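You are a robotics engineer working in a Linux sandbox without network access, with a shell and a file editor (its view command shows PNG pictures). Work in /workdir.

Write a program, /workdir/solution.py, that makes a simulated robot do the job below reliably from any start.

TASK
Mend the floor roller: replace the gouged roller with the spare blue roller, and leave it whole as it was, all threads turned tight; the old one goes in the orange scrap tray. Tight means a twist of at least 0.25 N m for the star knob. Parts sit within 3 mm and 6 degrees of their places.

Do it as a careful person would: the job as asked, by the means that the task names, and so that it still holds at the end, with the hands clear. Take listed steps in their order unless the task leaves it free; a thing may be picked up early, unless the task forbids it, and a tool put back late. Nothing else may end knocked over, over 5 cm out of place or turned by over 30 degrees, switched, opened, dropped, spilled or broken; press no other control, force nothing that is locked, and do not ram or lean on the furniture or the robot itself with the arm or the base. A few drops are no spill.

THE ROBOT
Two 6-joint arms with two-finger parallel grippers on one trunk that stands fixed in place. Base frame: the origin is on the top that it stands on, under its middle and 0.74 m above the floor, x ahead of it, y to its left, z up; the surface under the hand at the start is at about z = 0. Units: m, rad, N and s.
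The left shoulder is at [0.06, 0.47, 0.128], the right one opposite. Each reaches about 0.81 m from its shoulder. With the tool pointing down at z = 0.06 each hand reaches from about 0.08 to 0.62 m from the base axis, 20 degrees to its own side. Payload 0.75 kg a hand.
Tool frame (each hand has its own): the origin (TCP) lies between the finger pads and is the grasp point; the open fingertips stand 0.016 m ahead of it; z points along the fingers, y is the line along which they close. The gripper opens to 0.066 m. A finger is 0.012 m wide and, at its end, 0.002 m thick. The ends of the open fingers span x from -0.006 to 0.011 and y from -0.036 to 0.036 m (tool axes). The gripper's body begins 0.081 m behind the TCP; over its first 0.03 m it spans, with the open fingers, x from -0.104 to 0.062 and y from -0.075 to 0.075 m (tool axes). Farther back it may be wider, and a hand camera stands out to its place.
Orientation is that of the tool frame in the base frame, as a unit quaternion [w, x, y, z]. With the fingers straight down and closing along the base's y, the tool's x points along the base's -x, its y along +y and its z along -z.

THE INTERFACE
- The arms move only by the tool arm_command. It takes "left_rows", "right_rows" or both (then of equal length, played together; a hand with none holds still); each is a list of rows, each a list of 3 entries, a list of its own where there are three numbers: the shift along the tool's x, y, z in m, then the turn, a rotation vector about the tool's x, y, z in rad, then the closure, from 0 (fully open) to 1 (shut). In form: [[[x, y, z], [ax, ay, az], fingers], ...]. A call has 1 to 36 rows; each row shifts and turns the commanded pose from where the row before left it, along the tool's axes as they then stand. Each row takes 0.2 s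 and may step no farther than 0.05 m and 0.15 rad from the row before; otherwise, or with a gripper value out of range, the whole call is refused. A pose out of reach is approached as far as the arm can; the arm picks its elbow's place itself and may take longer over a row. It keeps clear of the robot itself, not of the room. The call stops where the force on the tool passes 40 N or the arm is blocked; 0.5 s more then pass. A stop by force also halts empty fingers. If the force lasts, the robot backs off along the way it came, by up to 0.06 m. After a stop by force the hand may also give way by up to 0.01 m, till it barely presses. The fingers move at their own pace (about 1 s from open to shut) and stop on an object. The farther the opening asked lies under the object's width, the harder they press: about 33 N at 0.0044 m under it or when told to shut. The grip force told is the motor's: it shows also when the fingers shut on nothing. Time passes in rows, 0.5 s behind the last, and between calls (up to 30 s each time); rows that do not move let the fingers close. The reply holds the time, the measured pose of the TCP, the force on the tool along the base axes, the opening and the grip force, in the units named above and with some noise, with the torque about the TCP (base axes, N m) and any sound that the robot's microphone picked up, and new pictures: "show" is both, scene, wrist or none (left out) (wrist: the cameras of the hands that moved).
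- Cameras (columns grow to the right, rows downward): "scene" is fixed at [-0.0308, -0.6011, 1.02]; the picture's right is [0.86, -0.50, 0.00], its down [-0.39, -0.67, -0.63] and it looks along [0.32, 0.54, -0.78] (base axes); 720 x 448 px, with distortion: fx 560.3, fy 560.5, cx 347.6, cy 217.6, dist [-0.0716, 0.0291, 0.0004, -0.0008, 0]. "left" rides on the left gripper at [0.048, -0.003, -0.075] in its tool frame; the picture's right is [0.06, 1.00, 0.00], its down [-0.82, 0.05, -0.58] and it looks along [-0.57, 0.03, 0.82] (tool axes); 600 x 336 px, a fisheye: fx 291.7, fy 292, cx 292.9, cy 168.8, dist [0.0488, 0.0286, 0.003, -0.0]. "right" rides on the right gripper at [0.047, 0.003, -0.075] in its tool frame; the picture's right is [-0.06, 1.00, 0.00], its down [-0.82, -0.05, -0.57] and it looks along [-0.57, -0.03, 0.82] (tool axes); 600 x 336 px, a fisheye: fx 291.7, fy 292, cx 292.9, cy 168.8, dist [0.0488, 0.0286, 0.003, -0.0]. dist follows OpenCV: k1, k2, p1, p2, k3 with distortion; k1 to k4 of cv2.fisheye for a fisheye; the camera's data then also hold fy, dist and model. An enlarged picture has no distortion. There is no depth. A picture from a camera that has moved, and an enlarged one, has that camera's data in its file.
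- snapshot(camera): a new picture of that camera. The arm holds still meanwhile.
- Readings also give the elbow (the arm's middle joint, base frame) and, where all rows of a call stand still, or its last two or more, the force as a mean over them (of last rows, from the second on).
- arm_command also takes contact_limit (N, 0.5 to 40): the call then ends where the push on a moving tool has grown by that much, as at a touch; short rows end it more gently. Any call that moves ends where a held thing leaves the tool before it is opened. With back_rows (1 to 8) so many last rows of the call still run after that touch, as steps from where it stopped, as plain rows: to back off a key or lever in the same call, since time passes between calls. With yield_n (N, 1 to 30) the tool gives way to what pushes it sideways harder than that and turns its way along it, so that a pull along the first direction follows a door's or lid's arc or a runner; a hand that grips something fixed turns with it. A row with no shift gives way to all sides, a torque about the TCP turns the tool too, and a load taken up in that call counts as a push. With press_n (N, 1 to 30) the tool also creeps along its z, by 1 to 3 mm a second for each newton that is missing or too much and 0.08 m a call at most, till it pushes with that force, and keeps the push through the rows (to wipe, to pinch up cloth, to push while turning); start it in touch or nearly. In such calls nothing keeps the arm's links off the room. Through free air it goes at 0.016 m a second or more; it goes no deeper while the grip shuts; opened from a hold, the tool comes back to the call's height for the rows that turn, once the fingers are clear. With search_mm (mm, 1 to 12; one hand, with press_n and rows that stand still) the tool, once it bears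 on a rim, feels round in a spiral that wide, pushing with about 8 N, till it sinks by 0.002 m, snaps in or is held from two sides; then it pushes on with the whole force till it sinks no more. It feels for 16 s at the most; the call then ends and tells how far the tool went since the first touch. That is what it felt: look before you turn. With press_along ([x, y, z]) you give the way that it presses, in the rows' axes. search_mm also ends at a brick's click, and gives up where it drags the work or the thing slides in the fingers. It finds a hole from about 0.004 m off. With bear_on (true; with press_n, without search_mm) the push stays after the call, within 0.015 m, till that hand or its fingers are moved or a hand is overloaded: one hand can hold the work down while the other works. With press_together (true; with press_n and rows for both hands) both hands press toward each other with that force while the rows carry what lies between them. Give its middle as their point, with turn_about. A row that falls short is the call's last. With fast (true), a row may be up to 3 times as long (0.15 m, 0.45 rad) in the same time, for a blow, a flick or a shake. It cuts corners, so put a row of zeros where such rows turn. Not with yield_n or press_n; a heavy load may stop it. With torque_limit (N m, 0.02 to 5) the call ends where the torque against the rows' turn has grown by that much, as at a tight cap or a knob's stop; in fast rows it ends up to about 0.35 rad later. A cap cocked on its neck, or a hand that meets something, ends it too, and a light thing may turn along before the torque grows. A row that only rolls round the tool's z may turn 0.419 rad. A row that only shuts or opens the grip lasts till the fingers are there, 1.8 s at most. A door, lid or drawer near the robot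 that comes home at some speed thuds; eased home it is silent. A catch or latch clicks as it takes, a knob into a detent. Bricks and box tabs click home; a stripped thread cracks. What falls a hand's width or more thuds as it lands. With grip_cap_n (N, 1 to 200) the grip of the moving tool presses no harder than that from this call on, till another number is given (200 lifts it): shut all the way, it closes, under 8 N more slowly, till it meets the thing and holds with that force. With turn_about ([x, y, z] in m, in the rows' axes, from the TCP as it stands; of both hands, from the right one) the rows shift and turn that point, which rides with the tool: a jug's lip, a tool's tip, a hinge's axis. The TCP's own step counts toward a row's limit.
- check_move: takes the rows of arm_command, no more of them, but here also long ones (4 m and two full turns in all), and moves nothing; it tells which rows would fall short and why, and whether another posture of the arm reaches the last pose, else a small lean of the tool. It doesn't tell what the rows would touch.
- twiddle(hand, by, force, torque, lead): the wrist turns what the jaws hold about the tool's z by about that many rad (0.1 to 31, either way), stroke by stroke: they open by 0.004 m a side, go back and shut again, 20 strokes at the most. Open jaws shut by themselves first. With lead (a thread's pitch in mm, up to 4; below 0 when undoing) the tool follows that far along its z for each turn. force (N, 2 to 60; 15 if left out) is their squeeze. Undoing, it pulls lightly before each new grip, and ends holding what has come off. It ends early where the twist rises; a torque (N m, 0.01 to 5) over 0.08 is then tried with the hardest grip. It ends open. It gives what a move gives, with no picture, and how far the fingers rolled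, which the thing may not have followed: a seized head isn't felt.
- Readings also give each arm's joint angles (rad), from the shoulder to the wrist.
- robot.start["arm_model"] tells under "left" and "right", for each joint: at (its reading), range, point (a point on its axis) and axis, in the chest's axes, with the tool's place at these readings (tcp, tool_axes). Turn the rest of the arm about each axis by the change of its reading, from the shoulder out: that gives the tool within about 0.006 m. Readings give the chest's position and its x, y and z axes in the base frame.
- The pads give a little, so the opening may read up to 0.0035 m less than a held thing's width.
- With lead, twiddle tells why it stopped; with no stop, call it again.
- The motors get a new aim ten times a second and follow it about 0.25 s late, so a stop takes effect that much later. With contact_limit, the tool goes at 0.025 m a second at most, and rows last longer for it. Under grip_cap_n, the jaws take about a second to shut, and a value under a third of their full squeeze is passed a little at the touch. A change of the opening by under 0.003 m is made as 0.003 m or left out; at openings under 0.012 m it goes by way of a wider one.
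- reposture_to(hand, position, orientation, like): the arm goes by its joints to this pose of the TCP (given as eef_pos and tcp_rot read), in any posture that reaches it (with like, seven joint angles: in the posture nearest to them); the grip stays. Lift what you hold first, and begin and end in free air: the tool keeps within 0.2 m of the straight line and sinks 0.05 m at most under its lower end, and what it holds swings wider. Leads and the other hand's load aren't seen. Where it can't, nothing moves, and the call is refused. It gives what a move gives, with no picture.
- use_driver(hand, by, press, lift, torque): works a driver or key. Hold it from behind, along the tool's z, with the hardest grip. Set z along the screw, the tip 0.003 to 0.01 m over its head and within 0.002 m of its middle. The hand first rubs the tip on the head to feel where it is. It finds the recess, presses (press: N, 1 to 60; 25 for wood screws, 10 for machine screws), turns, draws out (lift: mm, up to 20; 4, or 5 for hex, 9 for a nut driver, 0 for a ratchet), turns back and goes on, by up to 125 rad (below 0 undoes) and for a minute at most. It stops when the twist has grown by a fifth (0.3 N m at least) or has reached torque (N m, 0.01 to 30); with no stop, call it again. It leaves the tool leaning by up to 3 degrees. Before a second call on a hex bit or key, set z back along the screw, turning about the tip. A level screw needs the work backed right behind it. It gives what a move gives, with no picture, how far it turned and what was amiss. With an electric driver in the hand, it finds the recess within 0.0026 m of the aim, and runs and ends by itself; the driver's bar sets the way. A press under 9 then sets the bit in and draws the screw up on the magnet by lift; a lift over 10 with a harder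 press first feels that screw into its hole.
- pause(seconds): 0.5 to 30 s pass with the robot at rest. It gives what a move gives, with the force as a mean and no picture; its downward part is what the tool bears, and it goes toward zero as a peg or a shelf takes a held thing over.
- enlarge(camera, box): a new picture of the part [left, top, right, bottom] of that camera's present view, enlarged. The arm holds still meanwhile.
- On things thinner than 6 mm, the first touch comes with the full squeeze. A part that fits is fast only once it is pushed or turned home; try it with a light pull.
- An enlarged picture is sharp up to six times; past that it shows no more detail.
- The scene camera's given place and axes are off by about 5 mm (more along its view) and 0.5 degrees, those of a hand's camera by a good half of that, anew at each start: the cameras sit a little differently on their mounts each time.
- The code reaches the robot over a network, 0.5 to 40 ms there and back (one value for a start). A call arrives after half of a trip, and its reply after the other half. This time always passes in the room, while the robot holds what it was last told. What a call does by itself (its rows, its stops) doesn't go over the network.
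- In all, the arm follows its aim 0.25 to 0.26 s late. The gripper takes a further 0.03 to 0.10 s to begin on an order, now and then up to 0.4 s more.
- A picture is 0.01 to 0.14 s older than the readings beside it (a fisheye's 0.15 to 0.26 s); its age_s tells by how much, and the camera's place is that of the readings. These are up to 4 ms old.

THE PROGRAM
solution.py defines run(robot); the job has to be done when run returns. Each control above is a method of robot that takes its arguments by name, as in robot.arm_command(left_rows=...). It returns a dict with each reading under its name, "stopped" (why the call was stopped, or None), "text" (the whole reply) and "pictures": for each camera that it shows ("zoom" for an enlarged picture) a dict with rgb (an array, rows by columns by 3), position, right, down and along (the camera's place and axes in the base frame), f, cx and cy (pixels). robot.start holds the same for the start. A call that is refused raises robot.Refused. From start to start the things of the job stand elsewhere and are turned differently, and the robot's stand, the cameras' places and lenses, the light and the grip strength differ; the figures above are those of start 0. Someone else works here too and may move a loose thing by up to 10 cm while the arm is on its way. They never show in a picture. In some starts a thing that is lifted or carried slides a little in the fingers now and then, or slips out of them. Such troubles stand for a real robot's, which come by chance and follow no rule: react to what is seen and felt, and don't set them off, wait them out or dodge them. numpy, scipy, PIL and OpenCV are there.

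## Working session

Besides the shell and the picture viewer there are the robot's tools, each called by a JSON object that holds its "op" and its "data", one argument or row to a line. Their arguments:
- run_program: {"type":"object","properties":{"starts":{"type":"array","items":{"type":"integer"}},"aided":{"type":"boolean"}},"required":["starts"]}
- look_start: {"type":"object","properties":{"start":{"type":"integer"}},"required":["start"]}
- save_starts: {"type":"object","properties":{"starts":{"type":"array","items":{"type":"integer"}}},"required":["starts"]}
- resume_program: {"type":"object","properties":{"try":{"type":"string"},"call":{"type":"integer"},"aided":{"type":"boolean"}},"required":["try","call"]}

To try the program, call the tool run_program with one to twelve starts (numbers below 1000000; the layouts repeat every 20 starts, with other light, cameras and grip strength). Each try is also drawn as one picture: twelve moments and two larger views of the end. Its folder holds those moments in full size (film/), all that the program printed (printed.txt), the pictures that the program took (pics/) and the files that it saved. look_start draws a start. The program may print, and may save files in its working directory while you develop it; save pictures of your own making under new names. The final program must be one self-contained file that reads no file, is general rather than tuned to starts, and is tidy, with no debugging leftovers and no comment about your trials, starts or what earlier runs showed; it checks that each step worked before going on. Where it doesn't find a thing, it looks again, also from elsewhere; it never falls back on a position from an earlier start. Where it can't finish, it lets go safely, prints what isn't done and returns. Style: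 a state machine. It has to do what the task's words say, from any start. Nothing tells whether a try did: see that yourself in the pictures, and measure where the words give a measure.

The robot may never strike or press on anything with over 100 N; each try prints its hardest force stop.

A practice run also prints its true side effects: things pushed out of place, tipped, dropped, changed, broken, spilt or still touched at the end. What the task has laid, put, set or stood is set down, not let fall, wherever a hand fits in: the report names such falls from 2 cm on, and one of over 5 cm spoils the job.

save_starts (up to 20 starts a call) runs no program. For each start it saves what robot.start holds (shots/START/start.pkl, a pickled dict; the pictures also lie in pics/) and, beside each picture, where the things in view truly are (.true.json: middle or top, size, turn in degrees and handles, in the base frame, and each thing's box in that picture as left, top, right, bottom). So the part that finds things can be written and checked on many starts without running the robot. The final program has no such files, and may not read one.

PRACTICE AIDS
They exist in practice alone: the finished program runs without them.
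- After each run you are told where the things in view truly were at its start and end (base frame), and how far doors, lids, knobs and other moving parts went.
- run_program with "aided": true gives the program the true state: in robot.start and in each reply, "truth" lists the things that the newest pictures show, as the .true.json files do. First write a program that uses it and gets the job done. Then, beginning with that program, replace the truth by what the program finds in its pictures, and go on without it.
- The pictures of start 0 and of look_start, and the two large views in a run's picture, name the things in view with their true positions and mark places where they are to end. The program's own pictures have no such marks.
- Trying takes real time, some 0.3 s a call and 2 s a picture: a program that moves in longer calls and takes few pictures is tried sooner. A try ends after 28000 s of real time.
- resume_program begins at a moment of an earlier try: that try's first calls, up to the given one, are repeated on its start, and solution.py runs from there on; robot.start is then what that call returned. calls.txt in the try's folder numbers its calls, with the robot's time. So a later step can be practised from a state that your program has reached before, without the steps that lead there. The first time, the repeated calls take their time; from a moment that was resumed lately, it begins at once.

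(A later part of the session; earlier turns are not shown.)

```bash
cd /workdir && sed -n 1790,2080p solution.py
```

```text
        frame = self.target @ placed(0, 0, height - self.target[2, 3], yaw)
        return shifted(self.site.absolute(self.goal, frame), shift) @ inverse(self.arm.hold)

    def bring(self):
        """Carries the part to just above its target, and looks at how it lies in the hand."""
        site, arm = self.site, self.arm
        if self.target is None:
            raise Setback('there is no place in reach for the %s' % self.part.name)
        peek = site.jig[:3, 0] * self.part.kind.peek
        self.travel(self.tool_for(CLEAR, peek) if self.goal == 'axle' else self.tool_for(0.045))
        if not site.sight_load(arm) and self.goal == 'axle' or not self.holding(self.part.kind):
            raise Setback('the %s does not show in the hand' % self.part.name)
        if self.goal != 'axle':
            return self.set_down
        site.sight_jig(arm)
        return self.thread_on

    def check_tray(self):
        """Holds the roller high over the tray, where it hides little, and looks whether the tray is in its place."""
        arm = self.arm
        way_up = [] if self.target is None else climb(arm, self.tool_for(0.045), 0.24)
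        if way_up:
            self.travel(arm.chain.forward(way_up[-1] + arm.offsets))
        return self.bring if way_up and self.site.tray_in_place(arm) else self.search_tray

    def search_tray(self):
        """Finds the tray where it has been moved to; if this arm cannot reach it, the roller is set aside first."""
        site = self.site
        views = self.look_round(LOOKOUTS + MORE_LOOKOUTS) + [site.overview()]
        tray = find_tray(views)
        if tray is None:
            raise Setback('the scrap tray does not show')
        site.tray = tray
        if self.retarget() > 20:
            self.set_aside_first(relay=True)
            self.retarget()
        return self.bring

    def set_down(self):
        """Lowers the part till the table or the tray bears it."""
        arm, floor = self.arm, self.target[2, 3]
        arm.move(self.tool_for(floor + 0.012), 0.012)
        unborne = arm.force[2]
        for height in floor - np.arange(0.002, 0.02, 0.003):
            arm.move(self.tool_for(height), 0.004, free=False)
            reached = (arm.tool @ arm.hold)[2, 3]
            if reached > floor + 0.011:
                raise Setback('something is in the way of the %s' % self.part.name)
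            if reached > height + 0.0025 or arm.force[2] > unborne + 10:
                return self.release
        raise Setback('the %s finds nothing to stand on' % self.part.name)

    def thread_on(self):
        """Lowers the part over the stud and down to its seat; the knob only as far as its thread."""
        arm, part = self.arm, self.part
        if part.kind.peek:
            arm.move(self.tool_for(CLEAR), 0.012)
        arm.settle(self.tool_for(CLEAR - 0.002), 2 * MM, arm.hold[:3, 3], 2)
        self.hover(STUD_TOP + 0.004)
        if part is self.site.knob:
            return self.start_thread
        for rim in part.kind.rims:
            if not self.pass_rim(rim):
                if rim == PIN_TOP:
                    return self.release    # it hangs on the stud, where it can be taken afresh
                raise Setback('the %s does not go over the axle' % part.name)
        arm.move(self.tool_for(part.seat + 0.003), 0.01, free=False)
        arm.move(self.tool_for(part.seat - 0.002), 0.003, free=False)
        if abs(self.held_height() - part.seat) > 0.003:
            raise Setback('the %s does not get down to its seat' % part.name)
        return self.release

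    def hover(self, height, shift=(0, 0, 0), yaw=0.0):
        """Holds the part exactly over the axle, or a given bit off it."""
        arm, tool, free = self.arm, self.tool_for(height, shift, yaw), height > STUD_TOP
        arm.move(tool, 0.004, free=free)
        arm.settle(tool, 0.8 * MM, arm.hold[:3, 3], free=free)

    def pass_rim(self, rim):
        """Lowers the part past an edge, and tells whether it went; where it catches, tries a little to each side."""
        for attempt, aside in enumerate(1.3 * MM * np.array([(0, 0), (0, 0), (0, 1), (0, -1), (1, 0), (-1, 0)])):
            offset = {'yaw': (aside[0] + aside[1]) / PIN_X} if rim == PIN_TOP else {'shift': (*aside, 0)}
            if attempt or self.held_height() > rim + 0.008:
                self.hover(rim + 0.003, **offset)
            self.arm.move(self.tool_for(rim - 0.007, **offset), 0.003, free=False)
            if self.held_height() < rim - 0.0043:
                return True
        return False

    def release(self):
        """Lets go of the part and draws the hand up."""
        arm, part = self.arm, self.part
        if arm.load:
            frame = arm.tool @ arm.hold
            part.frame = self.target if self.goal == 'axle' else placed(*frame[:3, 3], yaw_of(frame))
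            part.where, part.doubt, part.handler, arm.load = self.goal, 0.002, arm, None
        arm.follow([arm.q, part.kind.opening], free=False)
        arm.move(shifted(arm.tool, UP * part.kind.standoff), 0.012, rest=2)
        return self.check

    def check(self):
        """Looks whether the part is where it belongs."""
        site, arm, part = self.site, self.arm, self.part
        if self.goal == 'axle':
            found = site.sight_seated(arm, part) if site.sight_jig(arm) else None
            if found is None or np.linalg.norm(found - UP * part.seat) > 0.003:
                raise Setback('the %s does not show on its seat' % part.name)
        elif not site.sight_resting(arm, part) or self.goal == 'tray' and not site.stands_in_tray(arm, part):
            return self.search
        return self.go_on

    def go_on(self):
        """Ends a move whose part is at its goal; one that has fallen over on the table is stood up first."""
        if self.part.where != self.goal or self.goal == 'table' and self.part.kind.tipped:
            return self.plan
        self.moves.pop(0)
        self.setbacks = 0
        return self.plan if self.moves else self.finish

    # ------------------------------------------------------------ states: the knob

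    def arc(self, yaws, heights, step, hold=None):
        """Tool poses that turn the knob between two yaws while its underside goes between two heights."""
        grasp = KNOB_GRASP if hold is None else inverse(hold)
        yaws = yaws[0], yaws[0] + wrap(yaws[1] - yaws[0])
        count = max(1, math.ceil(abs(yaws[1] - yaws[0]) / step))
        return [self.site.jig @ placed(0, 0, z, yaw) @ grasp
                for yaw, z in np.linspace((yaws[0], heights[0]), (yaws[1], heights[1]), count + 1)[1:]]

    def knob_pose(self, yaw, height):
        return self.site.jig @ placed(0, 0, height, yaw) @ KNOB_GRASP

    def hand_yaw(self):
        return yaw_of(inverse(self.site.jig) @ self.arm.tool @ inverse(KNOB_GRASP))

    def go_back(self, end, begin, height, rest=0):
        """Lets go of the knob and turns the hand back for another stroke."""
        poses = [self.knob_pose(end, height)] * 2 + [KNOBS.opening] + self.arc((end, begin), (height, height), 17 * DEG)
        self.arm.follow(self.arm.postures(poses), rest, free=False, fast=True)

    def unscrew(self):
        """Turns the knob stroke by stroke, pulling lightly, till it comes away."""
        arm, knob = self.arm, self.site.knob
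        middle, gives = yaw_of(knob.frame), []
        begin, end = middle, middle + SWING
        for _ in range(30):
            height = min(knob.frame[2, 3] + RISE * (end - begin) / (2 * SWING), THREAD_TOP + 0.001)
            poses = self.arc((begin, end), (knob.frame[2, 3], height + 0.006), 17 * DEG)
            arm.follow(arm.postures([0.0] + poses), 1, free=False, fast=True)
            knob.frame = placed(0, 0, height, middle)
            if not self.holding(KNOBS):
                raise Setback('the fingers have lost the knob')
            gives.append(arm.tool[2, 3] - self.knob_pose(end, height)[2, 3])
            loose_before = len(gives) == 1 and height > knob.seat + 0.003
            if loose_before or gives[-1] > np.median(gives) + 0.0025 or height > THREAD_TOP:
                before = arm.tool[2, 3]
                arm.move(self.knob_pose(end, height + 0.013), 0.004, free=False)
                if arm.tool[2, 3] - before > 0.004:
                    self.take_up(arm.tool @ inverse(KNOB_GRASP))
                    arm.follow(arm.postures(self.arc((end, middle), (CLEAR, CLEAR), 8 * DEG)))
                    return self.lift
            begin = middle - SWING
            self.go_back(end, begin, height)
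        raise Setback('the knob does not come off')

    def start_thread(self):
        """Presses the knob lightly on its stud and gives it its first stroke."""
        arm, knob = self.arm, self.site.knob
        middle = yaw_of(self.target)
        arm.move(self.tool_for(THREAD_TOP - 0.003), 0.003, free=False)
        poses = self.arc((middle, middle - SWING), (THREAD_TOP - 0.003,) * 2, 8 * DEG, arm.hold)
        arm.follow(arm.postures(poses), free=False)
        if self.held_height() > THREAD_TOP + 0.002:
            raise Setback('the knob does not go over its stud')
        knob.where, knob.frame, arm.load = 'axle', placed(0, 0, THREAD_TOP, middle), None
        self.go_back(middle - SWING, middle, THREAD_TOP, 2)
        self.sight_knob()
        return self.screw

    def screw(self):
        """Turns the knob down stroke by stroke; the last ones are slow and end where it is seated."""
        arm, knob = self.arm, self.site.knob
        middle = yaw_of(knob.frame)
        begin, end = middle, middle - SWING
        for stroke in range(1, 40):
            height = knob.frame[2, 3]
            near = height < knob.seat + 0.002
            poses = self.arc((begin, end), (height, height - 0.002), (6 if near else 17) * DEG)
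            if near:
                arm.grip(0.0)
                if arm.drive(arm.postures(poses), torque_limit=SNUG):
                    knob.frame = placed(0, 0, knob.seat, middle)
                    self.go_back(self.hand_yaw(), middle, knob.seat)
                    return self.tighten
            else:
                arm.follow(arm.postures([0.0] + poses), free=False, fast=True)
            if not self.holding(KNOBS):
                raise Setback('the fingers have lost the knob')
            knob.frame = placed(0, 0, max(height - RISE, knob.seat), middle)
            begin = middle + SWING
            self.go_back(end, begin, knob.frame[2, 3], 2 * (stroke % 3 == 0))
            if stroke % 3 == 0:
                self.sight_knob()
        raise Setback('the knob does not get down to the plate')

    def tighten(self):
        """Turns the knob on in small steps till it resists enough; it is tight once a fresh grip hardly turns it."""
        arm, knob = self.arm, self.site.knob
        middle = yaw_of(knob.frame)
        for _ in range(8):
            arm.get_in_step()
            arm.settle(self.knob_pose(middle, knob.seat), tries=2)
            arm.grip(0.0)
            for tool in self.arc((middle, middle - SWING), (knob.seat, knob.seat), 2.5 * DEG):
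                arm.follow(arm.postures([tool]), free=False)
                twist = min(arm.moment @ UP, -arm.moment @ arm.tool[:3, 2])
                if twist > TIGHT:
                    break
            if not self.holding(KNOBS):
                raise Setback('the fingers have lost the knob')
            end = self.hand_yaw()
            self.go_back(end, middle, knob.seat)
            if twist > TIGHT and wrap(middle - end) < 7 * DEG:
                return self.release
        raise Setback('the knob does not get tight')

    # ------------------------------------------------------------ states: setbacks and the end

    def recover(self):
        """After a setback: goes on with a part that is still in the hand, or else frees the hand and looks anew."""
        site, arm, part = self.site, self.arm, self.part
        if not self.surveyed:
            return self.survey
        if arm.load and self.holding(part.kind):
            if self.goal != 'table' and self.setbacks % 3 == 0:
                self.set_aside_first()
            elif self.goal == 'table' and self.target is not None:
                site.bare &= ~footprint(part.kind.outline, self.target)
            self.retarget()
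            return self.search_tray if self.goal == 'tray' and not self.over_axle() else self.lift
        if arm.load:
            part.where, part.frame, part.handler, arm.load = 'unknown', arm.tool @ arm.hold, None, None
        arm.follow([arm.q, part.kind.opening] + climb(arm, arm.tool, arm.tool[2, 3] + 0.04), free=False)
        if part.where in ('axle', 'unknown'):
            return self.search_axle
        return self.plan if self.setbacks % 2 else self.search

    def search_axle(self):
        """Looks whether the part is on the axle."""
        site, arm, part = self.site, self.arm, self.part
        self.look_down_on(site.jig[:2, 3], 0.35)
        if not site.sight_jig(arm, part):
            raise Setback('the floor roller does not show')
        if not site.sight_caught(arm, part):
            return self.search
        seated = self.goal == 'axle' and part.frame[2, 3] == part.seat and part is not site.knob
        return self.check if seated else self.plan

    def give_up(self):
        """Tells what is not done, and sets down what is in the hand."""
        arm, first = self.arm, not self.given_up
        if first:
            undone = ['putting the %s %s' % (part.name, GOALS[goal]) for part, goal in self.moves]
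            print('Not done: %s.' % '; '.join(undone))
            self.given_up, self.setbacks, self.steps = True, TRIES - 2, 15
        if arm.load and first:
            self.moves = [(arm.load, 'table')]
            if self.retarget() < math.inf:
                return self.lift
        with contextlib.suppress(Setback, self.robot.Refused):
            if arm.load:
                below = pose((*arm.tool[:2, 3], 0), arm.tool[:3, :3])
                arm.drive(climb(arm, below, arm.tool[2, 3])[::-1], contact_limit=20)
                arm.load = None
            arm.drive([arm.q, OPEN] + climb(arm, arm.tool, 0.3))
            self.retire()

    def finish(self):
        self.retire()
        if not self.given_up:
            print('The floor roller is mended.')


def run(robot):
    job = Job(robot)
    job.run(job.begin)
```

```bash
cd /workdir && cp -r src src_bak_030 && cp solution.py /workdir/dev/solution_final_030.py && md5sum solution.py
```

```text
a6a22c6525ccadae4d6008033b18fc69  solution.py
```

{"op": "run_program", "data": {
  "starts": [300,301,302,303,304,305,306,307,308,309,310,311],
  "aided": false
}}

```text
start 300: the program ran to its end; ended at 650 s after 368 calls; force stops 0; side effects: none; picture: runs/030_start300/film.png
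truly, at the start (base frame, m): blue roller middle [0.3, 0.05, 0.049], turned -90.0 degrees; nylon spacer middle [0.3, 0.05, 0.082], turned -90.0 degrees; spare blue roller middle [0.198, -0.027, 0.029], turned 62.0 degrees; nylon spacer middle [0.3, 0.05, 0.148], turned -90.0 degrees; blue roller middle [0.3, 0.05, 0.181], turned -90.0 degrees; side plate bar middle [0.321, 0.05, 0.215], turned -90.0 degrees; star knob middle [0.3, 0.05, 0.233], turned -90.0 degrees; gouged roller middle [0.3, 0.05, 0.115], turned -90.0 degrees; scrap top [0.331, -0.153, 0.004], turned 88.0 degrees; hand roller frame middle [0.45, 0.05, 0.121], turned -90.0 degrees; orange scrap tray middle [0.331, -0.153, 0.015], turned 88.0 degrees
truly, at the end (base frame, m): blue roller middle [0.3, 0.05, 0.049], turned -90.0 degrees; nylon spacer middle [0.3, 0.049, 0.082], turned -90.0 degrees; spare blue roller middle [0.3, 0.05, 0.115], turned 31.0 degrees; nylon spacer middle [0.3, 0.05, 0.148], turned -90.0 degrees; blue roller middle [0.3, 0.05, 0.181], turned -91.0 degrees; side plate bar middle [0.321, 0.05, 0.215], turned -90.0 degrees; star knob middle [0.3, 0.05, 0.233], turned -95.0 degrees; gouged roller middle [0.334, -0.15, 0.033], turned -107.0 degrees; scrap top [0.331, -0.153, 0.004], turned 88.0 degrees; roller leaflet middle [0.502, 0.407, 0.133], turned -74.0 degrees
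Setback in grasp: the fingers have not caught the side plate
The floor roller is mended.

start 301: the program ran to its end; ended at 640 s after 363 calls; force stops 0; side effects: none; picture: runs/030_start301/film.png
truly, at the start (base frame, m): blue roller middle [0.25, 0.1, 0.049], turned -90.0 degrees; spare blue roller middle [0.285, -0.016, 0.029], turned -58.0 degrees; blue roller middle [0.25, 0.1, 0.181], turned -90.0 degrees; side plate bar middle [0.271, 0.1, 0.215], turned -90.0 degrees; star knob middle [0.25, 0.1, 0.233], turned -90.0 degrees; gouged roller middle [0.25, 0.1, 0.115], turned -90.0 degrees; scrap top [0.241, -0.163, 0.004], turned -126.0 degrees; hand roller frame middle [0.4, 0.1, 0.121], turned -90.0 degrees; roller leaflet middle [0.482, 0.433, 0.133], turned -90.0 degrees; orange scrap tray middle [0.241, -0.163, 0.015], turned -126.0 degrees
truly, at the end (base frame, m): blue roller middle [0.25, 0.1, 0.049], turned -90.0 degrees; spare blue roller middle [0.25, 0.1, 0.115], turned -57.0 degrees; blue roller middle [0.25, 0.1, 0.181], turned -90.0 degrees; side plate bar middle [0.271, 0.101, 0.215], turned -90.0 degrees; star knob middle [0.25, 0.1, 0.233], turned -123.0 degrees; gouged roller middle [0.244, -0.171, 0.033], turned -148.0 degrees; scrap top [0.241, -0.163, 0.004], turned -126.0 degrees; roller leaflet middle [0.482, 0.433, 0.133], turned -90.0 degrees; hand roller frame middle [0.399, 0.1, 0.121], turned -90.0 degrees
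The floor roller is mended.

start 302: the program ran to its end; ended at 631 s after 349 calls; force stops 0; side effects: none; picture: runs/030_start302/film.png
truly, at the start (base frame, m): blue roller middle [0.3, 0.1, 0.049], turned -90.0 degrees; nylon spacer middle [0.3, 0.1, 0.082], turned -90.0 degrees; spare blue roller middle [0.346, -0.012, 0.029], turned 83.0 degrees; nylon spacer middle [0.3, 0.1, 0.148], turned -90.0 degrees; blue roller middle [0.3, 0.1, 0.181], turned -90.0 degrees; side plate bar middle [0.321, 0.1, 0.215], turned -90.0 degrees; star knob middle [0.3, 0.1, 0.233], turned -90.0 degrees; gouged roller middle [0.3, 0.1, 0.115], turned -90.0 degrees; scrap top [0.291, -0.152, 0.004], turned 47.0 degrees; roller leaflet middle [0.566, 0.406, 0.133], turned -86.0 degrees; hand roller frame middle [0.45, 0.1, 0.121], turned -90.0 degrees
truly, at the end (base frame, m): blue roller middle [0.3, 0.1, 0.049], turned -90.0 degrees; nylon spacer middle [0.3, 0.101, 0.082], turned -90.0 degrees; spare blue roller middle [0.3, 0.1, 0.115], turned 83.0 degrees; nylon spacer middle [0.3, 0.101, 0.148], turned -91.0 degrees; blue roller middle [0.3, 0.1, 0.181], turned -161.0 degrees; side plate bar middle [0.321, 0.1, 0.215], turned -90.0 degrees; star knob middle [0.3, 0.1, 0.233], turned -108.0 degrees; gouged roller middle [0.292, -0.153, 0.033], turned -155.0 degrees; scrap top [0.291, -0.152, 0.004], turned 47.0 degrees; roller leaflet middle [0.566, 0.406, 0.133], turned -86.0 degrees
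The floor roller is mended.

start 303: the program ran to its end; ended at 657 s after 367 calls; force stops 0; side effects: none; picture: runs/030_start303/film.png
truly, at the start (base frame, m): blue roller middle [0.2, 0.0, 0.049], turned -90.0 degrees; nylon spacer middle [0.2, 0.0, 0.082], turned -90.0 degrees; spare blue roller middle [0.194, -0.098, 0.029], turned -94.0 degrees; nylon spacer middle [0.2, 0.0, 0.148], turned -90.0 degrees; blue roller middle [0.2, 0.0, 0.181], turned -90.0 degrees; side plate bar middle [0.221, 0.0, 0.215], turned -90.0 degrees; star knob middle [0.2, 0.0, 0.233], turned -90.0 degrees; gouged roller middle [0.2, 0.0, 0.115], turned -90.0 degrees; scrap top [0.3, -0.27, 0.004], turned -90.0 degrees; roller leaflet middle [0.421, 0.312, 0.133], turned -108.0 degrees; hand roller frame middle [0.35, 0.0, 0.121], turned -90.0 degrees; orange scrap tray middle [0.3, -0.27, 0.015], turned -90.0 degrees
truly, at the end (base frame, m): blue roller middle [0.2, 0.0, 0.049], turned -90.0 degrees; nylon spacer middle [0.2, 0.0, 0.082], turned -90.0 degrees; spare blue roller middle [0.2, 0.0, 0.115], turned -93.0 degrees; nylon spacer middle [0.2, 0.0, 0.148], turned -111.0 degrees; blue roller middle [0.2, 0.0, 0.181], turned -91.0 degrees; side plate bar middle [0.221, 0.0, 0.215], turned -90.0 degrees; star knob middle [0.2, 0.0, 0.233], turned -111.0 degrees; gouged roller middle [0.303, -0.271, 0.033], turned -136.0 degrees; scrap top [0.3, -0.27, 0.004], turned -90.0 degrees; roller leaflet middle [0.421, 0.312, 0.133], turned -108.0 degrees; orange scrap tray middle [0.3, -0.27, 0.015], turned -90.0 degrees
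The floor roller is mended.

start 304: the program ran to its end; ended at 658 s after 391 calls; force stops 0; side effects: none; picture: runs/030_start304/film.png
truly, at the start (base frame, m): blue roller middle [0.3, 0.0, 0.049], turned -90.0 degrees; nylon spacer middle [0.3, 0.0, 0.082], turned -90.0 degrees; spare blue roller middle [0.199, -0.067, 0.029], turned -21.0 degrees; nylon spacer middle [0.3, 0.0, 0.148], turned -90.0 degrees; blue roller middle [0.3, 0.0, 0.181], turned -90.0 degrees; side plate bar middle [0.321, 0.0, 0.215], turned -90.0 degrees; star knob middle [0.3, 0.0, 0.233], turned -90.0 degrees; gouged roller middle [0.3, 0.0, 0.115], turned -90.0 degrees; scrap top [0.253, -0.28, 0.004], turned 46.0 degrees; roller leaflet middle [0.528, 0.359, 0.133], turned -106.0 degrees; hand roller frame middle [0.45, 0.0, 0.121], turned -90.0 degrees; orange scrap tray middle [0.253, -0.28, 0.015], turned 46.0 degrees
truly, at the end (base frame, m): blue roller middle [0.3, 0.0, 0.049], turned -90.0 degrees; nylon spacer middle [0.3, 0.0, 0.082], turned -90.0 degrees; spare blue roller middle [0.3, 0.0, 0.115], turned -30.0 degrees; nylon spacer middle [0.3, 0.0, 0.148], turned -89.0 degrees; blue roller middle [0.3, 0.0, 0.181], turned -90.0 degrees; side plate bar middle [0.321, 0.0, 0.215], turned -89.0 degrees; star knob middle [0.3, 0.0, 0.233], turned -127.0 degrees; gouged roller middle [0.252, -0.284, 0.033], turned -135.0 degrees; scrap top [0.253, -0.28, 0.004], turned 46.0 degrees; roller leaflet middle [0.528, 0.359, 0.133], turned -106.0 degrees; orange scrap tray middle [0.253, -0.28, 0.015], turned 46.0 degrees
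The floor roller is mended.

start 305: the program ran to its end; ended at 652 s after 363 calls; force stops 0; side effects: none; picture: runs/030_start305/film.png
truly, at the start (base frame, m): blue roller middle [0.3, 0.05, 0.049], turned -90.0 degrees; nylon spacer middle [0.3, 0.05, 0.082], turned -90.0 degrees; spare blue roller middle [0.114, -0.067, 0.029], turned -178.0 degrees; nylon spacer middle [0.3, 0.05, 0.148], turned -90.0 degrees; blue roller middle [0.3, 0.05, 0.181], turned -90.0 degrees; side plate bar middle [0.321, 0.05, 0.215], turned -90.0 degrees; star knob middle [0.3, 0.05, 0.233], turned -90.0 degrees; gouged roller middle [0.3, 0.05, 0.115], turned -90.0 degrees; scrap top [0.4, -0.22, 0.004], turned -90.0 degrees; hand roller frame middle [0.45, 0.05, 0.121], turned -90.0 degrees; roller leaflet middle [0.569, 0.4, 0.133], turned -78.0 degrees; orange scrap tray middle [0.4, -0.22, 0.015], turned -90.0 degrees
truly, at the end (base frame, m): blue roller middle [0.3, 0.05, 0.049], turned -90.0 degrees; nylon spacer middle [0.3, 0.05, 0.082], turned -90.0 degrees; spare blue roller middle [0.3, 0.051, 0.115], turned 10.0 degrees; blue roller middle [0.3, 0.051, 0.181], turned -90.0 degrees; side plate bar middle [0.321, 0.051, 0.215], turned -90.0 degrees; star knob middle [0.3, 0.05, 0.233], turned -108.0 degrees; gouged roller middle [0.407, -0.219, 0.033], turned -119.0 degrees; scrap top [0.4, -0.22, 0.004], turned -90.0 degrees; roller leaflet middle [0.569, 0.4, 0.133], turned -78.0 degrees; orange scrap tray middle [0.4, -0.22, 0.015], turned -90.0 degrees
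The floor roller is mended.

start 306: the program ran to its end; ended at 650 s after 359 calls; force stops 0; side effects: none; picture: runs/030_start306/film.png
truly, at the start (base frame, m): blue roller middle [0.25, 0.05, 0.049], turned -90.0 degrees; nylon spacer middle [0.25, 0.05, 0.082], turned -90.0 degrees; spare blue roller middle [0.185, -0.089, 0.029], turned -45.0 degrees; nylon spacer middle [0.25, 0.05, 0.148], turned -90.0 degrees; blue roller middle [0.25, 0.05, 0.181], turned -90.0 degrees; side plate bar middle [0.271, 0.05, 0.215], turned -90.0 degrees; star knob middle [0.25, 0.05, 0.233], turned -90.0 degrees; gouged roller middle [0.25, 0.05, 0.115], turned -90.0 degrees; scrap top [0.35, -0.22, 0.004], turned -90.0 degrees; roller leaflet middle [0.462, 0.381, 0.133], turned -95.0 degrees; hand roller frame middle [0.4, 0.05, 0.121], turned -90.0 degrees; orange scrap tray middle [0.35, -0.22, 0.015], turned -90.0 degrees
truly, at the end (base frame, m): blue roller middle [0.25, 0.05, 0.049], turned -90.0 degrees; nylon spacer middle [0.25, 0.05, 0.082], turned -90.0 degrees; spare blue roller middle [0.25, 0.05, 0.115], turned -44.0 degrees; nylon spacer middle [0.25, 0.051, 0.148], turned -99.0 degrees; blue roller middle [0.25, 0.051, 0.181], turned -99.0 degrees; side plate bar middle [0.271, 0.051, 0.215], turned -91.0 degrees; star knob middle [0.25, 0.05, 0.233], turned -107.0 degrees; gouged roller middle [0.354, -0.224, 0.033], turned -128.0 degrees; scrap top [0.35, -0.22, 0.004], turned -90.0 degrees; roller leaflet middle [0.462, 0.381, 0.133], turned -95.0 degrees; orange scrap tray middle [0.35, -0.22, 0.015], turned -90.0 degrees
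The floor roller is mended.

start 307: the program ran to its end; ended at 675 s after 377 calls; force stops 0; side effects: none; picture: runs/030_start307/film.png
truly, at the start (base frame, m): blue roller middle [0.3, 0.05, 0.049], turned -90.0 degrees; nylon spacer middle [0.3, 0.05, 0.082], turned -90.0 degrees; spare blue roller middle [0.298, -0.054, 0.029], turned -157.0 degrees; nylon spacer middle [0.3, 0.05, 0.148], turned -90.0 degrees; blue roller middle [0.3, 0.05, 0.181], turned -90.0 degrees; side plate bar middle [0.321, 0.05, 0.215], turned -90.0 degrees; star knob middle [0.3, 0.05, 0.233], turned -90.0 degrees; gouged roller middle [0.3, 0.05, 0.115], turned -90.0 degrees; scrap top [0.4, -0.22, 0.004], turned -90.0 degrees; roller leaflet middle [0.56, 0.38, 0.133], turned -85.0 degrees; orange scrap tray middle [0.4, -0.22, 0.015], turned -90.0 degrees
truly, at the end (base frame, m): blue roller middle [0.3, 0.05, 0.049], turned -90.0 degrees; nylon spacer middle [0.3, 0.05, 0.082], turned -90.0 degrees; spare blue roller middle [0.3, 0.05, 0.115], turned -166.0 degrees; nylon spacer middle [0.3, 0.05, 0.148], turned -91.0 degrees; blue roller middle [0.3, 0.05, 0.181], turned -90.0 degrees; side plate bar middle [0.322, 0.051, 0.215], turned -90.0 degrees; star knob middle [0.3, 0.05, 0.233], turned -123.0 degrees; gouged roller middle [0.406, -0.217, 0.033], turned -112.0 degrees; scrap top [0.4, -0.22, 0.004], turned -90.0 degrees; roller leaflet middle [0.56, 0.38, 0.133], turned -85.0 degrees; orange scrap tray middle [0.4, -0.22, 0.015], turned -90.0 degrees
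Setback in grasp: the fingers have not caught the spacer
The floor roller is mended.

start 308: the program ran to its end; ended at 201 s after 96 calls; force stops 1, the hardest at 40 N; side effects: jr frame tipped; jr frame was pushed out of place; picture: runs/030_start308/film.png
truly, at the start (base frame, m): blue roller middle [0.15, 0.0, 0.049], turned -90.0 degrees; nylon spacer middle [0.15, 0.0, 0.082], turned -90.0 degrees; spare blue roller middle [0.14, -0.09, 0.029], turned -157.0 degrees; nylon spacer middle [0.15, 0.0, 0.148], turned -90.0 degrees; blue roller middle [0.15, 0.0, 0.181], turned -90.0 degrees; side plate bar middle [0.171, 0.0, 0.215], turned -90.0 degrees; star knob middle [0.15, 0.0, 0.233], turned -90.0 degrees; gouged roller middle [0.15, 0.0, 0.115], turned -90.0 degrees; scrap top [0.25, -0.27, 0.004], turned -90.0 degrees; roller leaflet middle [0.454, 0.277, 0.133], turned -82.0 degrees; orange scrap tray middle [0.25, -0.27, 0.015], turned -90.0 degrees; hand roller frame middle [0.3, 0.0, 0.121], turned -90.0 degrees
truly, at the end (base frame, m): blue roller middle [0.142, -0.057, 0.06], turned -180.0 degrees; nylon spacer middle [0.142, -0.024, 0.06], turned 180.0 degrees; spare blue roller middle [0.128, -0.251, 0.029], turned -110.0 degrees; nylon spacer middle [0.142, 0.042, 0.06], turned 180.0 degrees; blue roller middle [0.142, 0.075, 0.06], turned 180.0 degrees; side plate bar middle [0.162, 0.108, 0.067], turned 180.0 degrees; star knob middle [0.142, 0.126, 0.061], turned 180.0 degrees; gouged roller middle [0.142, 0.009, 0.06], turned 180.0 degrees; scrap top [0.25, -0.27, 0.004], turned -90.0 degrees; roller leaflet middle [0.454, 0.277, 0.133], turned -82.0 degrees; orange scrap tray middle [0.25, -0.27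, 0.015], turned -90.0 degrees
Setback in lift: the star knob has not come up
Setback in lift: the star knob has not come up
Setback in bring: the left arm was stopped: stopped in row 12 (left hand): the force on the tool passed its limit at 40 N (the readings are from after the stop); the commanded pose is now the measured one
Setback in lift: the left arm was stopped: stopped in row 4 (left hand): the held thing left the tool; the commanded pose is now the measured one
Setback in search_axle: the floor roller does not show
Setback in search_axle: the floor roller does not show
Setback in search_axle: the floor roller does not show
Not done: putting the star knob aside; putting the side plate aside; putting the outer roller aside; putting the spacer aside; putting the gouged roller in the scrap tray; putting the spare roller on the axle; putting the spacer on the axle; putting the outer roller on the axle; putting the side plate on the axle; putting the star knob on the axle.

start 309: the program ran to its end; ended at 642 s after 360 calls; force stops 0; side effects: none; picture: runs/030_start309/film.png
truly, at the start (base frame, m): blue roller middle [0.25, 0.1, 0.049], turned -90.0 degrees; nylon spacer middle [0.25, 0.1, 0.082], turned -90.0 degrees; spare blue roller middle [0.175, -0.038, 0.029], turned -107.0 degrees; nylon spacer middle [0.25, 0.1, 0.148], turned -90.0 degrees; blue roller middle [0.25, 0.1, 0.181], turned -90.0 degrees; side plate bar middle [0.271, 0.1, 0.215], turned -90.0 degrees; star knob middle [0.25, 0.1, 0.233], turned -90.0 degrees; gouged roller middle [0.25, 0.1, 0.115], turned -90.0 degrees; scrap top [0.35, -0.17, 0.004], turned -90.0 degrees; hand roller frame middle [0.4, 0.1, 0.121], turned -90.0 degrees; roller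 leaflet middle [0.475, 0.428, 0.133], turned -91.0 degrees; orange scrap tray middle [0.35, -0.17, 0.015], turned -90.0 degrees
truly, at the end (base frame, m): blue roller middle [0.25, 0.1, 0.049], turned -90.0 degrees; nylon spacer middle [0.25, 0.1, 0.082], turned -90.0 degrees; spare blue roller middle [0.25, 0.1, 0.115], turned -138.0 degrees; nylon spacer middle [0.25, 0.1, 0.148], turned -90.0 degrees; blue roller middle [0.25, 0.1, 0.181], turned -102.0 degrees; side plate bar middle [0.271, 0.101, 0.215], turned -90.0 degrees; star knob middle [0.25, 0.1, 0.233], turned -119.0 degrees; gouged roller middle [0.361, -0.166, 0.033], turned -126.0 degrees; scrap top [0.35, -0.17, 0.004], turned -90.0 degrees; roller leaflet middle [0.475, 0.428, 0.133], turned -91.0 degrees
The floor roller is mended.

start 310: the program ran to its end; ended at 698 s after 371 calls; force stops 0; side effects: none; picture: runs/030_start310/film.png
truly, at the start (base frame, m): blue roller middle [0.2, 0.1, 0.049], turned -90.0 degrees; nylon spacer middle [0.2, 0.1, 0.082], turned -90.0 degrees; spare blue roller middle [0.205, -0.027, 0.029], turned -39.0 degrees; nylon spacer middle [0.2, 0.1, 0.148], turned -90.0 degrees; blue roller middle [0.2, 0.1, 0.181], turned -90.0 degrees; side plate bar middle [0.221, 0.1, 0.215], turned -90.0 degrees; star knob middle [0.2, 0.1, 0.233], turned -90.0 degrees; gouged roller middle [0.2, 0.1, 0.115], turned -90.0 degrees; scrap top [0.3, -0.17, 0.004], turned -90.0 degrees; hand roller frame middle [0.35, 0.1, 0.121], turned -90.0 degrees; roller leaflet middle [0.384, 0.392, 0.133], turned -107.0 degrees; orange scrap tray middle [0.3, -0.17, 0.015], turned -90.0 degrees
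truly, at the end (base frame, m): blue roller middle [0.2, 0.101, 0.049], turned -90.0 degrees; nylon spacer middle [0.2, 0.101, 0.082], turned -90.0 degrees; spare blue roller middle [0.2, 0.1, 0.115], turned -29.0 degrees; nylon spacer middle [0.2, 0.101, 0.148], turned -82.0 degrees; blue roller middle [0.2, 0.101, 0.181], turned -70.0 degrees; side plate bar middle [0.221, 0.1, 0.215], turned -90.0 degrees; star knob middle [0.2, 0.1, 0.233], turned -110.0 degrees; gouged roller middle [0.303, -0.173, 0.033], turned -134.0 degrees; scrap top [0.3, -0.17, 0.004], turned -90.0 degrees; roller leaflet middle [0.384, 0.392, 0.133], turned -107.0 degrees; hand roller frame middle [0.349, 0.1, 0.121], turned -90.0 degrees
The floor roller is mended.

start 311: the program ran to its end; ended at 703 s after 384 calls; force stops 0; side effects: none; picture: runs/030_start311/film.png
truly, at the start (base frame, m): blue roller middle [0.25, 0.0, 0.049], turned -90.0 degrees; nylon spacer middle [0.25, 0.0, 0.082], turned -90.0 degrees; spare blue roller middle [0.329, 0.092, 0.029], turned 100.0 degrees; nylon spacer middle [0.25, 0.0, 0.148], turned -90.0 degrees; blue roller middle [0.25, 0.0, 0.181], turned -90.0 degrees; side plate bar middle [0.271, 0.0, 0.215], turned -90.0 degrees; star knob middle [0.25, 0.0, 0.233], turned -90.0 degrees; gouged roller middle [0.25, 0.0, 0.115], turned -90.0 degrees; scrap top [0.318, -0.135, 0.004], turned -88.0 degrees; roller leaflet middle [0.447, 0.366, 0.133], turned -72.0 degrees
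truly, at the end (base frame, m): blue roller middle [0.25, 0.0, 0.049], turned -90.0 degrees; nylon spacer middle [0.25, 0.0, 0.082], turned -90.0 degrees; spare blue roller middle [0.25, 0.0, 0.115], turned 177.0 degrees; nylon spacer middle [0.25, 0.0, 0.148], turned 9.0 degrees; blue roller middle [0.25, 0.0, 0.181], turned -89.0 degrees; side plate bar middle [0.271, 0.001, 0.215], turned 90.0 degrees; star knob middle [0.25, 0.0, 0.233], turned -106.0 degrees; gouged roller middle [0.321, -0.135, 0.033], turned -92.0 degrees; scrap top [0.318, -0.135, 0.004], turned -88.0 degrees; roller leaflet middle [0.447, 0.366, 0.133], turned -72.0 degrees
Setback in bring: the left arm was stopped: stopped in row 7 (left hand): the held thing left the tool; the commanded pose is now the measured one
The floor roller is mended.
```

View /workdir/runs/030_start308/film.png

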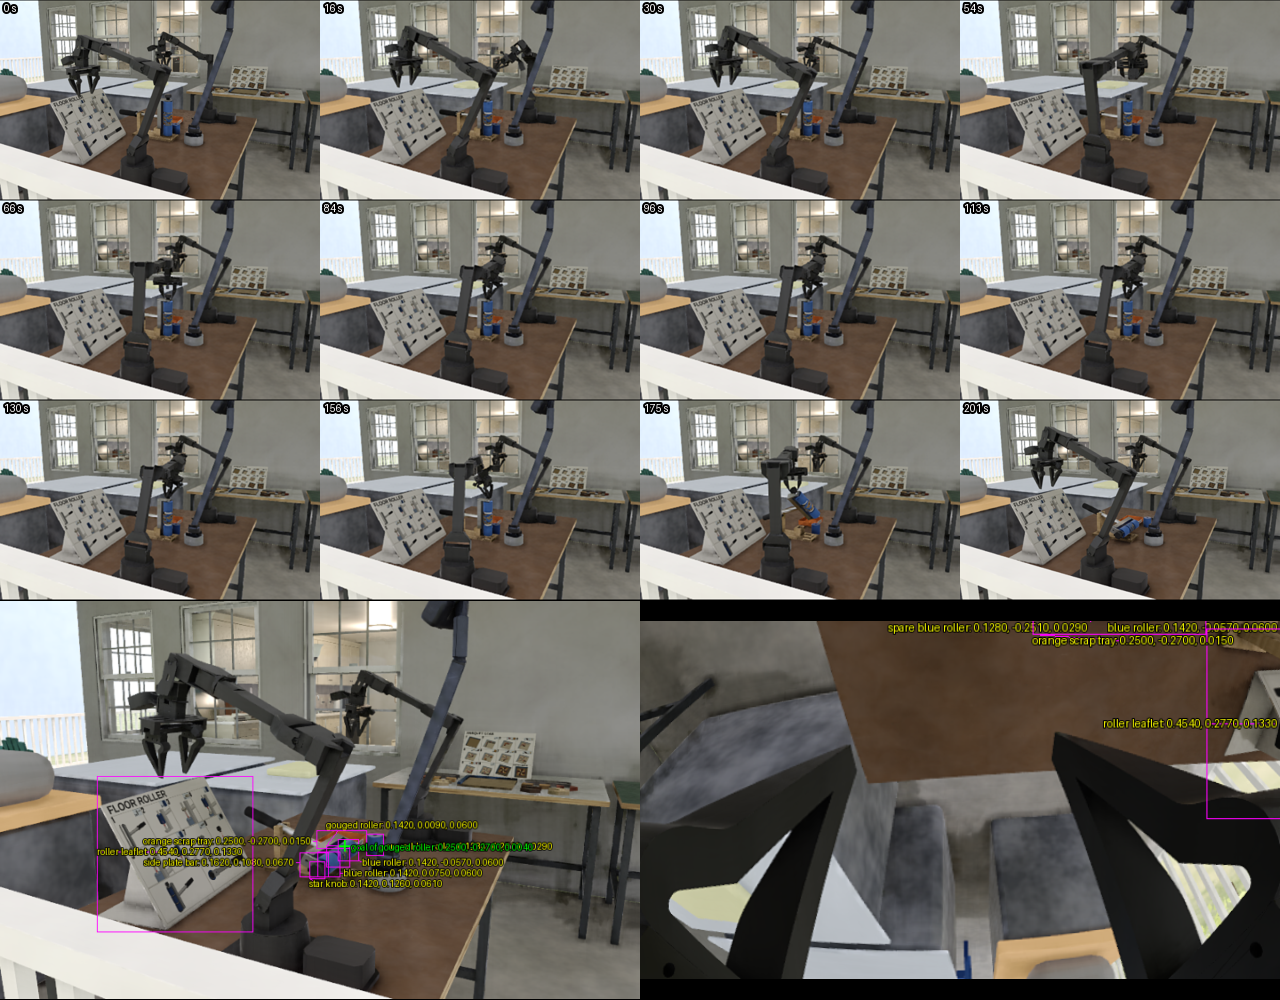

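```bash
cd /workdir && ls runs/030_start308 runs/030_start308/pics | head -60; cut -c1-260 runs/030_start308/calls.txt | sed -n 20,100p
```

```text
runs/030_start308:
calls.txt
film
film.png
pics
printed.txt
solution.py

runs/030_start308/pics:
000_left.json
000_left.png
000_right.json
000_right.png
000_scene.json
000_scene.png
003_scene.json
003_scene.png
008_right.json
008_right.png
012_right.json
012_right.png
013_zoom.json
013_zoom.png
016_zoom.json
016_zoom.png
017_zoom.json
017_zoom.png
018_zoom.json
018_zoom.png
028_left.json
028_left.png
032_left.json
032_left.png
033_zoom.json
033_zoom.png
036_zoom.json
036_zoom.png
037_zoom.json
037_zoom.png
042_zoom.json
042_zoom.png
043_zoom.json
043_zoom.png
109_zoom.json
109_zoom.png
114_zoom.json
114_zoom.png
118_zoom.json
118_zoom.png
20 33.3 s reposture_to
21 41.1 s arm_command
22 42.8 s arm_command
23 42.9 s snapshot
24 43.7 s reposture_to
25 46.2 s arm_command
26 46.3 s snapshot
27 46.3 s enlarge
28 47.4 s reposture_to
29 49.8 s arm_command
30 49.8 s enlarge
31 50.4 s enlarge
32 53.8 s reposture_to
33 60.2 s arm_command
34 60.2 s enlarge
35 61.0 s enlarge
36 63.0 s arm_command
37 64.1 s arm_command
38 65.6 s arm_command
39 67.3 s arm_command
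40 70.3 s arm_command
41 73.0 s arm_command
42 76.0 s arm_command
43 78.7 s arm_command
44 81.6 s arm_command
45 84.4 s arm_command
46 87.3 s arm_command
47 90.1 s arm_command
48 93.0 s arm_command
49 96.0 s arm_command
50 98.9 s arm_command
51 101.6 s arm_command
52 104.6 s arm_command
53 107.3 s arm_command
54 110.2 s arm_command
55 113.0 s arm_command
56 115.9 s arm_command
57 118.7 s arm_command
58 121.6 s arm_command
59 124.4 s arm_command
60 127.3 s arm_command
61 130.1 s arm_command
62 133.0 s arm_command
63 135.7 s arm_command
64 138.7 s arm_command
65 141.6 s arm_command
66 144.6 s arm_command
67 147.3 s arm_command
68 150.2 s arm_command
69 153.0 s arm_command
70 155.9 s arm_command
71 158.7 s arm_command
72 161.6 s arm_command
73 164.3 s arm_command
74 165.7 s arm_command
75 167.8 s arm_command
76 168.8 s arm_command
77 170.0 s arm_command
78 171.3 s arm_command
79 172.0 s reposture_to
80 174.8 s arm_command
81 176.9 s arm_command
82 179.1 s arm_command
83 179.9 s reposture_to
84 183.9 s arm_command
85 183.9 s enlarge
86 186.2 s arm_command
87 187.0 s reposture_to
88 189.0 s arm_command
89 189.0 s enlarge
90 191.2 s arm_command
91 192.0 s reposture_to
92 193.9 s arm_command
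93 194.0 s enlarge
94 196.1 s arm_command
95 196.8 s reposture_to
96 200.6 s arm_command
```

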